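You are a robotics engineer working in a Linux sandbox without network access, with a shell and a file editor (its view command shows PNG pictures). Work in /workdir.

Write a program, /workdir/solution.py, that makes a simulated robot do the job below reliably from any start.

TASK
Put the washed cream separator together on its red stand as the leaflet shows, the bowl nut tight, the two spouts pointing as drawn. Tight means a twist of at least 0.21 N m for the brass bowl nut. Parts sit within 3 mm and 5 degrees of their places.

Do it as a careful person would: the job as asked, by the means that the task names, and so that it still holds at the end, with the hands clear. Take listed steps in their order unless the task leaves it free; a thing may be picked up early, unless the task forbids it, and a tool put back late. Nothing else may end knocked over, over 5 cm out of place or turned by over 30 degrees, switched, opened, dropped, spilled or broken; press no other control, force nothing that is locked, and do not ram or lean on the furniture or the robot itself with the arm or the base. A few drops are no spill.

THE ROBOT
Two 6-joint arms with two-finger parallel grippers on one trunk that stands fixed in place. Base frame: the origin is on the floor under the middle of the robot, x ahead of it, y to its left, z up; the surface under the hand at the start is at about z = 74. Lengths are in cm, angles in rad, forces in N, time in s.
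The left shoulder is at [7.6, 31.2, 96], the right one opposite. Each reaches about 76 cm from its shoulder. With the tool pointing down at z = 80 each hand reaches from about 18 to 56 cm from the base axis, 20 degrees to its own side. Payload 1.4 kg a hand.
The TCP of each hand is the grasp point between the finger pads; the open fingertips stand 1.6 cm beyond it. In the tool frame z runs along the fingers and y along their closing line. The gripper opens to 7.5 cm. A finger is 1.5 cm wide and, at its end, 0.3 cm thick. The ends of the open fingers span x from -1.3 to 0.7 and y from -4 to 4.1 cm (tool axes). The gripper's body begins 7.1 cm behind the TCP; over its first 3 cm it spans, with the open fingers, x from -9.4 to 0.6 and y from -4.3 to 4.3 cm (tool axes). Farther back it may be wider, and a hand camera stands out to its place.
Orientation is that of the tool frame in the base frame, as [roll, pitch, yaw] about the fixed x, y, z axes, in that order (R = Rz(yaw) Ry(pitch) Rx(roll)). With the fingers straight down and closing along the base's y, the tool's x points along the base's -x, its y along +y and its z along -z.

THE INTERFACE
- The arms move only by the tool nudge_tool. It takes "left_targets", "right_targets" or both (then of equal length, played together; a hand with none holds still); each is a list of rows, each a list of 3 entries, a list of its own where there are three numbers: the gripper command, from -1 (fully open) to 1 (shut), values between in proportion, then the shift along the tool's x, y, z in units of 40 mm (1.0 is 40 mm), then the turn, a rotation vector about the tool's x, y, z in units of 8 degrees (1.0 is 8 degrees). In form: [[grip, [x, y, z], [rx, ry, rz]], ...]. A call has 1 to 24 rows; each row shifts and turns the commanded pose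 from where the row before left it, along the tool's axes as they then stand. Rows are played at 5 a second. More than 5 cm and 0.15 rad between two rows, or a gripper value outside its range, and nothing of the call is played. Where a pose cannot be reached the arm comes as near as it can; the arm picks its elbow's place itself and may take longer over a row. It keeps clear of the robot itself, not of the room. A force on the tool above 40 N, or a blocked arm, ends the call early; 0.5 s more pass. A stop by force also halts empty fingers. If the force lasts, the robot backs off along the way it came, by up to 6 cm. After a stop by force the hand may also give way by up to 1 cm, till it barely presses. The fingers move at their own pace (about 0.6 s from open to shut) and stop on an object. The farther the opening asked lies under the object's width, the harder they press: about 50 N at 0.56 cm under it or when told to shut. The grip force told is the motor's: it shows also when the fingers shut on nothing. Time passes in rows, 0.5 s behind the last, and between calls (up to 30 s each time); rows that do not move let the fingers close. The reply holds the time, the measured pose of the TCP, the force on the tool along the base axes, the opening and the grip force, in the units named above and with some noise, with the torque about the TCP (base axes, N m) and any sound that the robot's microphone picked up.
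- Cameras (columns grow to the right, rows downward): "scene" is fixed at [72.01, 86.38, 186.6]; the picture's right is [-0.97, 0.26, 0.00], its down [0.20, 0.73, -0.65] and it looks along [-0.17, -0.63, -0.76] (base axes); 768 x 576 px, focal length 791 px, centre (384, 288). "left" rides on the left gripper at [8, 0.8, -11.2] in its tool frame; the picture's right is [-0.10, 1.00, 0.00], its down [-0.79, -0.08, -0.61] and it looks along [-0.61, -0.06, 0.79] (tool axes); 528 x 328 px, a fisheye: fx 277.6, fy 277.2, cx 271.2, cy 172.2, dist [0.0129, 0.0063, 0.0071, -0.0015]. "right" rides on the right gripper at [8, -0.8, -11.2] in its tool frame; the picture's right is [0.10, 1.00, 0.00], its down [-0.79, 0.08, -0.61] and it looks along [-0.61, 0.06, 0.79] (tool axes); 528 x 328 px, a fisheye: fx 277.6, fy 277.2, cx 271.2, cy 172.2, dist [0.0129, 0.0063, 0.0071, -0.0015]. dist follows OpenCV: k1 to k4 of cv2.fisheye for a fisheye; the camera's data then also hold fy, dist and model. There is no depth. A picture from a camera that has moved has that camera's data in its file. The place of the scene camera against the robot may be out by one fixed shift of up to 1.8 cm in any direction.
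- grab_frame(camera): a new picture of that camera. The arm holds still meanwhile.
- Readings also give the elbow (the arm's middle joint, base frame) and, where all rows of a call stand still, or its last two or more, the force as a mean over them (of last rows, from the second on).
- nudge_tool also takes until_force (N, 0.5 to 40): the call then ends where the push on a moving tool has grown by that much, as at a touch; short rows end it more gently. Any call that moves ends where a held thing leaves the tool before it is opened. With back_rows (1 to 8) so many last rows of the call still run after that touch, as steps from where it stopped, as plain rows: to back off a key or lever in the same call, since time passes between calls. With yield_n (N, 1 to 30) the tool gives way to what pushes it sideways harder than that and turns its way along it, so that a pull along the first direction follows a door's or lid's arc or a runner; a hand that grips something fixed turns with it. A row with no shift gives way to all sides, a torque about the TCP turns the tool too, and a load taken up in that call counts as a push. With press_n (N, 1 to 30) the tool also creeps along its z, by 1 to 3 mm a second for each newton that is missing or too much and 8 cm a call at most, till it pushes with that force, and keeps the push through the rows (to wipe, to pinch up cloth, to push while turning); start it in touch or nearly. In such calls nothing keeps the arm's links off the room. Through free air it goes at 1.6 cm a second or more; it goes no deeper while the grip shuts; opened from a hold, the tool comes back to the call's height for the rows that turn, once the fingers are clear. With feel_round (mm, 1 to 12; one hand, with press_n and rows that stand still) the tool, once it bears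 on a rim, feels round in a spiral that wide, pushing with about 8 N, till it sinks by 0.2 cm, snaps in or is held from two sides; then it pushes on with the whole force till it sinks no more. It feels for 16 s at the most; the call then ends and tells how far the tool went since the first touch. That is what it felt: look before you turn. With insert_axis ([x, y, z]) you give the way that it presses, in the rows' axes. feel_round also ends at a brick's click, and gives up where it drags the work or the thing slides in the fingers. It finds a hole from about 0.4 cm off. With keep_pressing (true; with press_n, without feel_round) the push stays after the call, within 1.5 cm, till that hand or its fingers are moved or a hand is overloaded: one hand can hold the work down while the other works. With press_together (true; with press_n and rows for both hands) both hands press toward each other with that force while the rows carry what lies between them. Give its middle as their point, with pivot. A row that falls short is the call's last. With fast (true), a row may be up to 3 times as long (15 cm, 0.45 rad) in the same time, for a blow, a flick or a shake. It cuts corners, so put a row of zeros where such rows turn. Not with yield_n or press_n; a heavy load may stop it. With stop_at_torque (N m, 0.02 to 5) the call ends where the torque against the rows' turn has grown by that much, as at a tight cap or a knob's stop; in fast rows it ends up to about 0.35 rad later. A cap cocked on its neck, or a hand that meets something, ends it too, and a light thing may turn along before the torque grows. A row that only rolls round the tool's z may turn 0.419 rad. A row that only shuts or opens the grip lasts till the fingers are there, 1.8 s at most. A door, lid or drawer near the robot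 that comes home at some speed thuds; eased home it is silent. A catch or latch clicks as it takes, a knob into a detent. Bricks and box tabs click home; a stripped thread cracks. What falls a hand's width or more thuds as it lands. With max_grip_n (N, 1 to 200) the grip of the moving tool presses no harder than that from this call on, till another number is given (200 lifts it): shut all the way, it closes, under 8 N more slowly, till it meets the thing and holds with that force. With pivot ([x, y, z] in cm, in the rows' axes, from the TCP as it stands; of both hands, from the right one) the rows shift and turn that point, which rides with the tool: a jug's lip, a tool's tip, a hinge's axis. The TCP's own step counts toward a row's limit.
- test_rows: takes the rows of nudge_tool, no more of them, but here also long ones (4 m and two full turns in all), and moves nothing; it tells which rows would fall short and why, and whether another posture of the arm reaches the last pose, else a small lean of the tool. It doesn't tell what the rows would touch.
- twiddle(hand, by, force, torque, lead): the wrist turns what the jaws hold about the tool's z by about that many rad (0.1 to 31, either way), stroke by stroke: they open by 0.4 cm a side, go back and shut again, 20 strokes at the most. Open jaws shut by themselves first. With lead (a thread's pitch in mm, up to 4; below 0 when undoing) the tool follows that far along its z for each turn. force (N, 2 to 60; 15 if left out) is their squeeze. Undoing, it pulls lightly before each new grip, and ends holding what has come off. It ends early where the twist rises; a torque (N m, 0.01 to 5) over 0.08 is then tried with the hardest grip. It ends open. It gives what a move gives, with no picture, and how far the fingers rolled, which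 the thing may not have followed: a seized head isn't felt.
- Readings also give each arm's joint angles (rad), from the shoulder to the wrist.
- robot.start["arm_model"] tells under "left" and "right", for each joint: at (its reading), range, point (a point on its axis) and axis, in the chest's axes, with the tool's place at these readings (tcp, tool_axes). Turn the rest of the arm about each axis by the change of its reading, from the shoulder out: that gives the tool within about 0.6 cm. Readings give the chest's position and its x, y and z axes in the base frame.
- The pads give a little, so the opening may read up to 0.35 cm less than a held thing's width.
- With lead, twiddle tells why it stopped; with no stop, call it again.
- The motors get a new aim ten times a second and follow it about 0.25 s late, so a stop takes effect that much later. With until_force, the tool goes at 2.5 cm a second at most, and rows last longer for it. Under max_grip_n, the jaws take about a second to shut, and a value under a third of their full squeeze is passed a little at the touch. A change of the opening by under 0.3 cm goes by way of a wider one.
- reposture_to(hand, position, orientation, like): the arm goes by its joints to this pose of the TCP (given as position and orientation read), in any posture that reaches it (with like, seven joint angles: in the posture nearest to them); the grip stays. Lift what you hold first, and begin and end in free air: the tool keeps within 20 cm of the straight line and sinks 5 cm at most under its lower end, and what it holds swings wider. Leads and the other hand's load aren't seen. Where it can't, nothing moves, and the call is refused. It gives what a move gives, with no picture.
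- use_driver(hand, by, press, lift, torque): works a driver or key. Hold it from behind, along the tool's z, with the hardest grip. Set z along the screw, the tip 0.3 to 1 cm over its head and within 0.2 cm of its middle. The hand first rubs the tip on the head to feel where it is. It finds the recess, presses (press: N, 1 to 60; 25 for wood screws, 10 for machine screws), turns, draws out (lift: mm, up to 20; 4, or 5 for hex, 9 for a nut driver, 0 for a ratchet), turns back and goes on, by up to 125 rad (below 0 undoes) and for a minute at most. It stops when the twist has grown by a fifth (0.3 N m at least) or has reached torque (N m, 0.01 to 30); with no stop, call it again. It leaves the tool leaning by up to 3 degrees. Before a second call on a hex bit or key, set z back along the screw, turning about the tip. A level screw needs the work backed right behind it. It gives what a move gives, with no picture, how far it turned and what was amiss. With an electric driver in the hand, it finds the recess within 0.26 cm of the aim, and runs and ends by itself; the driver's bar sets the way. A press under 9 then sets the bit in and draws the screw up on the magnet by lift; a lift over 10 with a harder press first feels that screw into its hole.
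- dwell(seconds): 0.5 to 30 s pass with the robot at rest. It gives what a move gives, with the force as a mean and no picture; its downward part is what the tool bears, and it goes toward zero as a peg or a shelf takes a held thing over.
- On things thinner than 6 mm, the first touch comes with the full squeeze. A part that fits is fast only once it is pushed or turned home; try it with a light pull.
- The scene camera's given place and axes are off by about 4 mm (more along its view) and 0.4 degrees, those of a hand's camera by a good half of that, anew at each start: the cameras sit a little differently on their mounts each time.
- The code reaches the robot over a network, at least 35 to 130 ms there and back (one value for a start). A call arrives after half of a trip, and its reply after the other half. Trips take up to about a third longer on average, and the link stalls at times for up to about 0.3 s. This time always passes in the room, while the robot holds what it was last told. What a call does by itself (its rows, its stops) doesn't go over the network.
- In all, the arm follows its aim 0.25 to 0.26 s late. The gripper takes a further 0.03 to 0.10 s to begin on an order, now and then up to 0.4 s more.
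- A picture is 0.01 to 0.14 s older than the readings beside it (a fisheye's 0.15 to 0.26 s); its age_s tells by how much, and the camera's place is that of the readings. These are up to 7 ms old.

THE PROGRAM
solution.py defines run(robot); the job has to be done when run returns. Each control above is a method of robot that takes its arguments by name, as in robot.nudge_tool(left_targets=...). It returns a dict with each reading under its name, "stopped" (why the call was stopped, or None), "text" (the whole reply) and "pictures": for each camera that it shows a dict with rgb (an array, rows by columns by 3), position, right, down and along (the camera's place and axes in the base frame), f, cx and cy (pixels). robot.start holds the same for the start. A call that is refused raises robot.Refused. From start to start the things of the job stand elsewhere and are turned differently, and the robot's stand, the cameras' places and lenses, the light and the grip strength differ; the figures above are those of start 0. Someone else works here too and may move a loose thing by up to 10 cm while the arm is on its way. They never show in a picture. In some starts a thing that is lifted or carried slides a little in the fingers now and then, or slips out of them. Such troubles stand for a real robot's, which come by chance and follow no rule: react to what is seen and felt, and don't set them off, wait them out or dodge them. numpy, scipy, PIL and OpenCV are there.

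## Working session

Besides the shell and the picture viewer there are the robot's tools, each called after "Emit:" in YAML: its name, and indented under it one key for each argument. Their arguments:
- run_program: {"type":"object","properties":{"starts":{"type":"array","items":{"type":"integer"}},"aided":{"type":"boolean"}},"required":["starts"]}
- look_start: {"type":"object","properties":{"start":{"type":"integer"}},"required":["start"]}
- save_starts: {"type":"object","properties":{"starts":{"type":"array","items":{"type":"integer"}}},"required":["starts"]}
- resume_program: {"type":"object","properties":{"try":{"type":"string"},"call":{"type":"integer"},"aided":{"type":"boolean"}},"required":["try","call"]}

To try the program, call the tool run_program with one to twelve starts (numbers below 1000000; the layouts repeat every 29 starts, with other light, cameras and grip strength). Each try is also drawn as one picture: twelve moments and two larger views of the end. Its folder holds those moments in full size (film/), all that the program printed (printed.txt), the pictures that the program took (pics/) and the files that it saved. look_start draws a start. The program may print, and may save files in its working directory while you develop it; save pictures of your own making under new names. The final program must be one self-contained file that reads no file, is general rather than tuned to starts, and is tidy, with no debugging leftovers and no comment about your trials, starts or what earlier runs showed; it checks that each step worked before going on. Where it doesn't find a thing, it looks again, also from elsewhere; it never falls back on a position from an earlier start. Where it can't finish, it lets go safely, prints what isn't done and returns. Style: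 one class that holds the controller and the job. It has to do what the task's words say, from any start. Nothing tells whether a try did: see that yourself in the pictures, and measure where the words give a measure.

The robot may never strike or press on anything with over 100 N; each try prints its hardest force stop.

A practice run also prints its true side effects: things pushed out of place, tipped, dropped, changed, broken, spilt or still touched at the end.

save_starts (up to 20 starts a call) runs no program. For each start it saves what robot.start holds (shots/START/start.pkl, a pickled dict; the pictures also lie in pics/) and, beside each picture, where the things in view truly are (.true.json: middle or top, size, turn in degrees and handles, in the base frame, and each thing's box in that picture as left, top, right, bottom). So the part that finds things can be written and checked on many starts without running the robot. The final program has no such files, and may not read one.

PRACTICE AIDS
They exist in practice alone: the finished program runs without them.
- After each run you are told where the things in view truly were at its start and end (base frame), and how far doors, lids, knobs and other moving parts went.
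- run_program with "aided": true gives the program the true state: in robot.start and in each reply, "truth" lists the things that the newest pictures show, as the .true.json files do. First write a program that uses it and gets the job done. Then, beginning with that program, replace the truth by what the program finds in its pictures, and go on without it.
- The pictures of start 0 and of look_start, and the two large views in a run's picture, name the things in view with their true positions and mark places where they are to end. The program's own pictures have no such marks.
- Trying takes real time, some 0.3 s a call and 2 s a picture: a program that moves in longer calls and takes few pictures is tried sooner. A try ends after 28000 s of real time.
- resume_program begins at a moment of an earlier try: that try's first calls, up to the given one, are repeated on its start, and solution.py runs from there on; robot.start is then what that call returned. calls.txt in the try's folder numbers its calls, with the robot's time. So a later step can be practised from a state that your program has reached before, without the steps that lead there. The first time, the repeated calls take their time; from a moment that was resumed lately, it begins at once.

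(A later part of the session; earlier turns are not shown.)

View /workdir/v/sheet6.jpg

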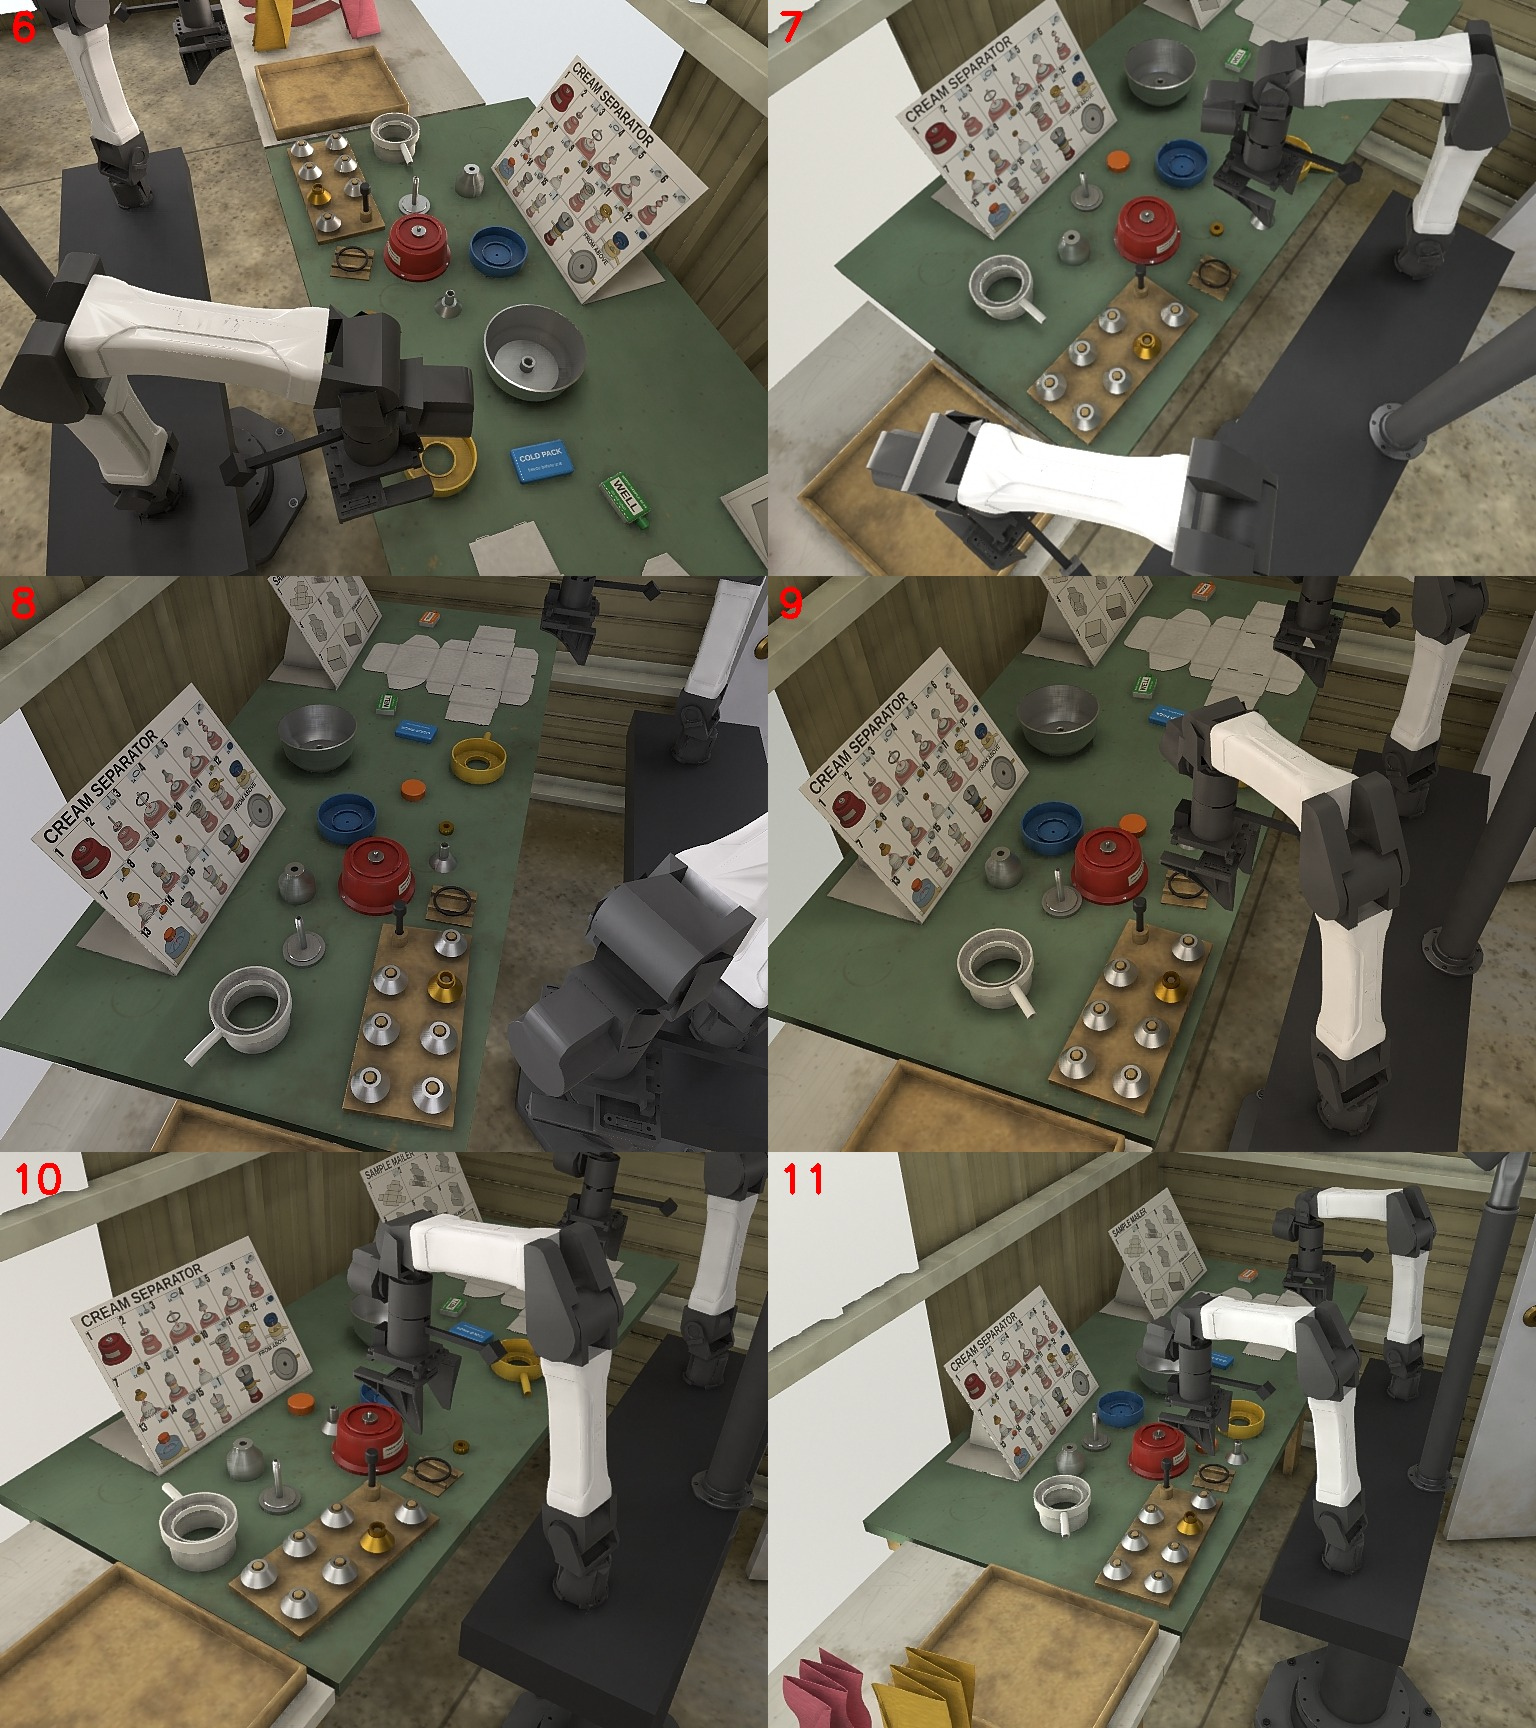

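```bash
cd /workdir; cat dev/mont.py; cat dev/w9.py; python - <<'E'
import json,glob
import numpy as np
for s in (0,5,7):
    names=set()
    for f in glob.glob(f'shots/{s}/pics/*.true.json'):
        for t in json.load(open(f))['things']: names.add(t['name'])
    print(s,names)
E
ls runs/014_start5; tail -40 runs/014_start5/printed.txt | cut -c1-220
```

```text
import sys,cv2,numpy as np
def mont(ims,out,cols=3,sc=1.):
    ims=[cv2.resize(i,None,fx=sc,fy=sc,interpolation=cv2.INTER_CUBIC if sc>1 else cv2.INTER_AREA) for i in ims]
    h=max(i.shape[0] for i in ims); w=max(i.shape[1] for i in ims)
    ims=[cv2.copyMakeBorder(i,0,h-i.shape[0],0,w-i.shape[1],0) for i in ims]
    while len(ims)%cols: ims.append(ims[0]*0)
    cv2.imwrite(out,np.vstack([np.hstack(ims[i:i+cols]) for i in range(0,len(ims),cols)]),[1,90])
if __name__=='__main__':
    ims=[]
    for f in sys.argv[3:]:
        i=cv2.imread(f); cv2.putText(i,f.split('/')[-1][:-4],(4,14),0,.5,(0,255,255),1); ims.append(i)
    mont(ims,'/workdir/v/a.jpg',int(sys.argv[1]),float(sys.argv[2]))
from lib import *
st={}
for s in range(int(sys.argv[1]),40,2):
    S=pickle.load(open(f'../shots/{s}/start.pkl','rb'))
    v=make_view(S['pictures']['scene']); v.camera='scene'; T=shot_truth(s); t0=time.time(); F=[]; o=[]
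    for k in LOOKS:
        R=SHAPES[k].radius
        free=lambda g:np.all([np.linalg.norm(g[...,:2]-p[:2],axis=-1)>R+SHAPES[kk].radius-.5 for kk,p,m in F]+[g[...,0]>0],0)
        b=likely_places(v,k,free); n=6 if k=='silver disc' else 1; i=0
        for f in b:
            m,p=f.merit,f.place
            if not free(p): continue
            c=min(T,key=lambda t:np.linalg.norm(t[1][:2]-p[:2])); d=np.linalg.norm(c[1][:2]-p[:2]); ok=c[0]==k and d<2.8
            if i<n:
                if k in('stand','plug','nut'): o.append(f'{k} {m:.2f}({p[0]:.0f},{p[1]:.0f})')
                elif not ok or m<.65: o.append(f'{k} {m:.2f}'+('*' if ok else f'[{c[0][:6]}]' if d<4 else f'({p[0]:.0f},{p[1]:.0f})'))
                if m>.6: F.append((k,p,m))
                if ok: st.setdefault(k,[[],[]])[0].append(m)
                i+=1
            else:
                if not ok: st.setdefault(k,[[],[]])[1].append(m)
                break
    print(s,round(time.time()-t0),*o,sep='|')
for k,(a,b) in st.items(): print(k,np.percentile(a or [0],[0,10,50]),np.percentile(b or [0],[50,90,100]))
0 {'yellow cream spout', 'orange float', 'bowl base', 'disc holder', 'silver disc', 'white milk spout', 'blue float chamber', 'black sealing ring', 'bowl hood', 'milk tank', 'brass disc'}
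5 {'yellow cream spout', 'orange float', 'bowl base', 'disc holder', 'silver disc', 'white milk spout', 'blue float chamber', 'black sealing ring', 'bowl hood', 'milk tank', 'brass disc'}
7 {'yellow cream spout', 'orange float', 'bowl base', 'disc holder', 'silver disc', 'white milk spout', 'blue float chamber', 'black sealing ring', 'bowl hood', 'milk tank', 'brass disc'}
calls.txt
ck_discs_201.pkl
ck_hood_223.pkl
film
film.png
log.pkl
pics
printed.txt
solution.py
  est [39.01 24.31 80.81] 0.5070992990971359 true [([48.0, 2.9, 83.4], 0, 169.0), ([48.0, 2.8, 83.8], 0, -173.0), ([48.0, 2.9, 84.2], 0, -46.0), ([48.0, 2.8, 84.6], 0, -140.0), ([48.0, 2.8, 84.9], 0, -126.0)]
hover True [0.02 0.03 0.03] [ 0.1  0.3 -0.1] est [48.02  3.17 92.33] true [([48.0, 2.9, 83.4], 0, 169.0), ([48.0, 2.8, 83.8], 0, -173.0), ([48.0, 2.9, 84.2], 0, -46.0), ([48.0, 2.8, 84.6], 0, -140.0), ([48.0, 2.8, 84.9],
174 down z92.57 miss[0.05 0.08 0.02][ 0.  -0.2  0.3] F [4.3, -3.0, 1.0] w 5.22 10.8
175 down z92.02 miss[ 0.03 -0.01 -0.08][0.2 0.1 0. ] F [5.5, -3.5, 0.8] w 5.22 10.5
176 in 14.5 z89.78 miss[ 0.    0.02 -0.18][0.2 0.2 0. ] F [3.4, -1.7, 0.9] w 5.22 10.4
177 in 12.5 z87.90 miss[-0.11  0.04 -0.31][0.3 0.4 0. ] F [1.1, -0.8, 1.3] w 5.22 10.6
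178 in 11.81 z86.91 miss[-0.05  0.01  0.  ][-0.1 -0.1 -0. ] F [-2.0, 1.4, 0.5] w 5.22 10.4
 held True [48.02  2.9  85.82] 0.6 true [([48.0, 2.9, 83.4], 0, 169.0), ([48.0, 2.8, 83.8], 0, -173.0), ([48.0, 2.9, 84.2], 0, -46.0), ([48.0, 2.8, 84.6], 0, -140.0), ([48.0, 2.8, 84.9], 0, -126.0), ([48.0, 2.8, 85.7], 0
 placed silver disc True [ 0.   -0.04 11.41] true [([48.0, 2.9, 83.4], 0, 169.0), ([48.0, 2.8, 83.8], 0, -173.0), ([48.0, 2.9, 84.1], 0, -46.0), ([48.0, 2.8, 84.5], 0, -140.0), ([48.0, 2.8, 84.9], 0, -126.0), ([48.0, 2.9
pre brass disc True [30.68 24.14 76.81]
186 near z81.79 miss[-0.09 -0.1  -3.71][-0.4  0.1 -0.2] F [0.1, 0.8, 1.7] w 7.01 0.1
187 at z78.12 miss[ 0.02  0.14 -0.05][-0.   0.2  0.1] F [1.2, -0.1, 2.5] w 7.01 0.0
188 shut z78.12 miss[ 0.04  0.2  -0.05][0.1 0.1 0.2] F [-0.4, -0.1, 0.2] w 5.24 10.2
190 lifted True d[ 0.   -0.12 -0.04][0.1 0.1 0. ] z81.97  F [-0.1, -0.3, -2.5] w 5.24 10.4
  est [30.59 24.08 80.69] 0.23577410964303352 true [([30.6, 24.0, 80.7], 0, -89.0)]
hover True [-0.03 -0.05  0.04] [0.1 0.4 0. ] est [47.95  2.91 92.37] true [([48.0, 2.8, 92.3], 0, -64.0)] axis [48.    2.96]
193 down z92.71 miss[-0.   -0.1   0.09][ 0.  -0.1 -0.2] F [8.8, -6.0, 2.0] w 5.24 10.1
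194 down z92.25 miss[ 0.02  0.03 -0.1 ][0.1 0.  0.1] F [3.9, -2.7, 0.8] w 5.24 10.6
195 in 14.5 z89.86 miss[ 0.11 -0.04 -0.06][ 0.  -0.1  0.1] F [5.1, -1.9, 0.7] w 5.24 10.5
196 in 12.5 z88.16 miss[-0.05 -0.01 -0.36][ 0.2  0.3 -0.1] F [-0.6, 0.9, 0.8] w 5.24 10.9
197 in 12.195 z87.40 miss[-0.07  0.15  0.1 ][-0.2 -0.1  0.1] F [-5.5, 2.4, -1.7] w 5.24 10.4
 held True [48.14  2.82 86.1 ] 0.2 true [([48.1, 2.8, 86.0], 0, -64.0)]
 placed brass disc True [ 0.02 -0.03 11.69] true [([48.0, 2.9, 85.7], 0, -64.0)]
CK discs 201
pre hood True [60.65  5.41 74.  ]
207 near z79.18 miss[-0.   -0.05 -2.62][ 0.2 -0.4  0.1] F [-6.2, -4.1, 28.6] w 7.46 0.1
208 at z79.44 miss[-0.07  0.04 -2.88][-0.  -0.2  0.2] F [2.6, 0.7, 15.5] w 7.46 0.0 stopped in row 5 (right hand): the force on the tool passed its limit at 45 N (the reading
209 shut z79.93 miss[-0.59 -0.34 -3.38][-1.   1.4  0.1] F [4.7, 3.0, 14.7] w 3.37 12.1
211 lifted True d[0.35 0.02 0.04][-0.1  0.4  0.1] z82.66  F [7.9, 5.2, -1.1] w 3.37 12.3
  est [59.31  4.49 76.47] 3.741698638675408 true [([59.4, 4.6, 76.2], 4, -149.0)]
hover True [ 0.   -0.   -0.01] [ 0.1  0.2 -0.1] est [47.67  2.46 91.19] true [([47.8, 2.5, 90.9], 2, -144.0)] axis [48.    2.95]
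214 down z97.67 miss[ 0.05 -0.12  0.04][ 0.1  0.1 -0.1] F [5.5, 3.6, 0.4] w 3.36 12.4
215 down z97.30 miss[-0.02  0.01 -0.24][0.  0.2 0.2] F [2.4, 2.2, 1.4] w 3.36 11.8
216 in 14.5 z94.85 miss[ 0.14 -0.04 -0.13][-0.1  0.4 -0.1] F [-0.5, -0.5, 1.3] w 3.36 12.2
217 in 12 z92.36 miss[ 0.14 -0.02 -0.15][-0.2  0.2 -0.1] F [-4.4, -3.1, -0.2] w 3.36 11.8
218 in 10.5 z90.88 miss[ 0.03 -0.03 -0.17][-0.2  0.3  0. ] F [0.8, 0.1, 2.3] w 3.36 12.1
219 in 9.1 z89.33 miss[-0.22 -0.08 -0.02][-0.3  0.4  0.1] F [-4.8, -5.2, 1.3] w 3.36 11.3
 held True [48.01  3.   83.2 ] 1.4 true [([48.1, 3.1, 83.0], 2, -144.0)]
 placed hood True [-0.    0.03  9.16] true [([48.0, 3.0, 83.1], 0, -144.0)]
CK hood 223
```

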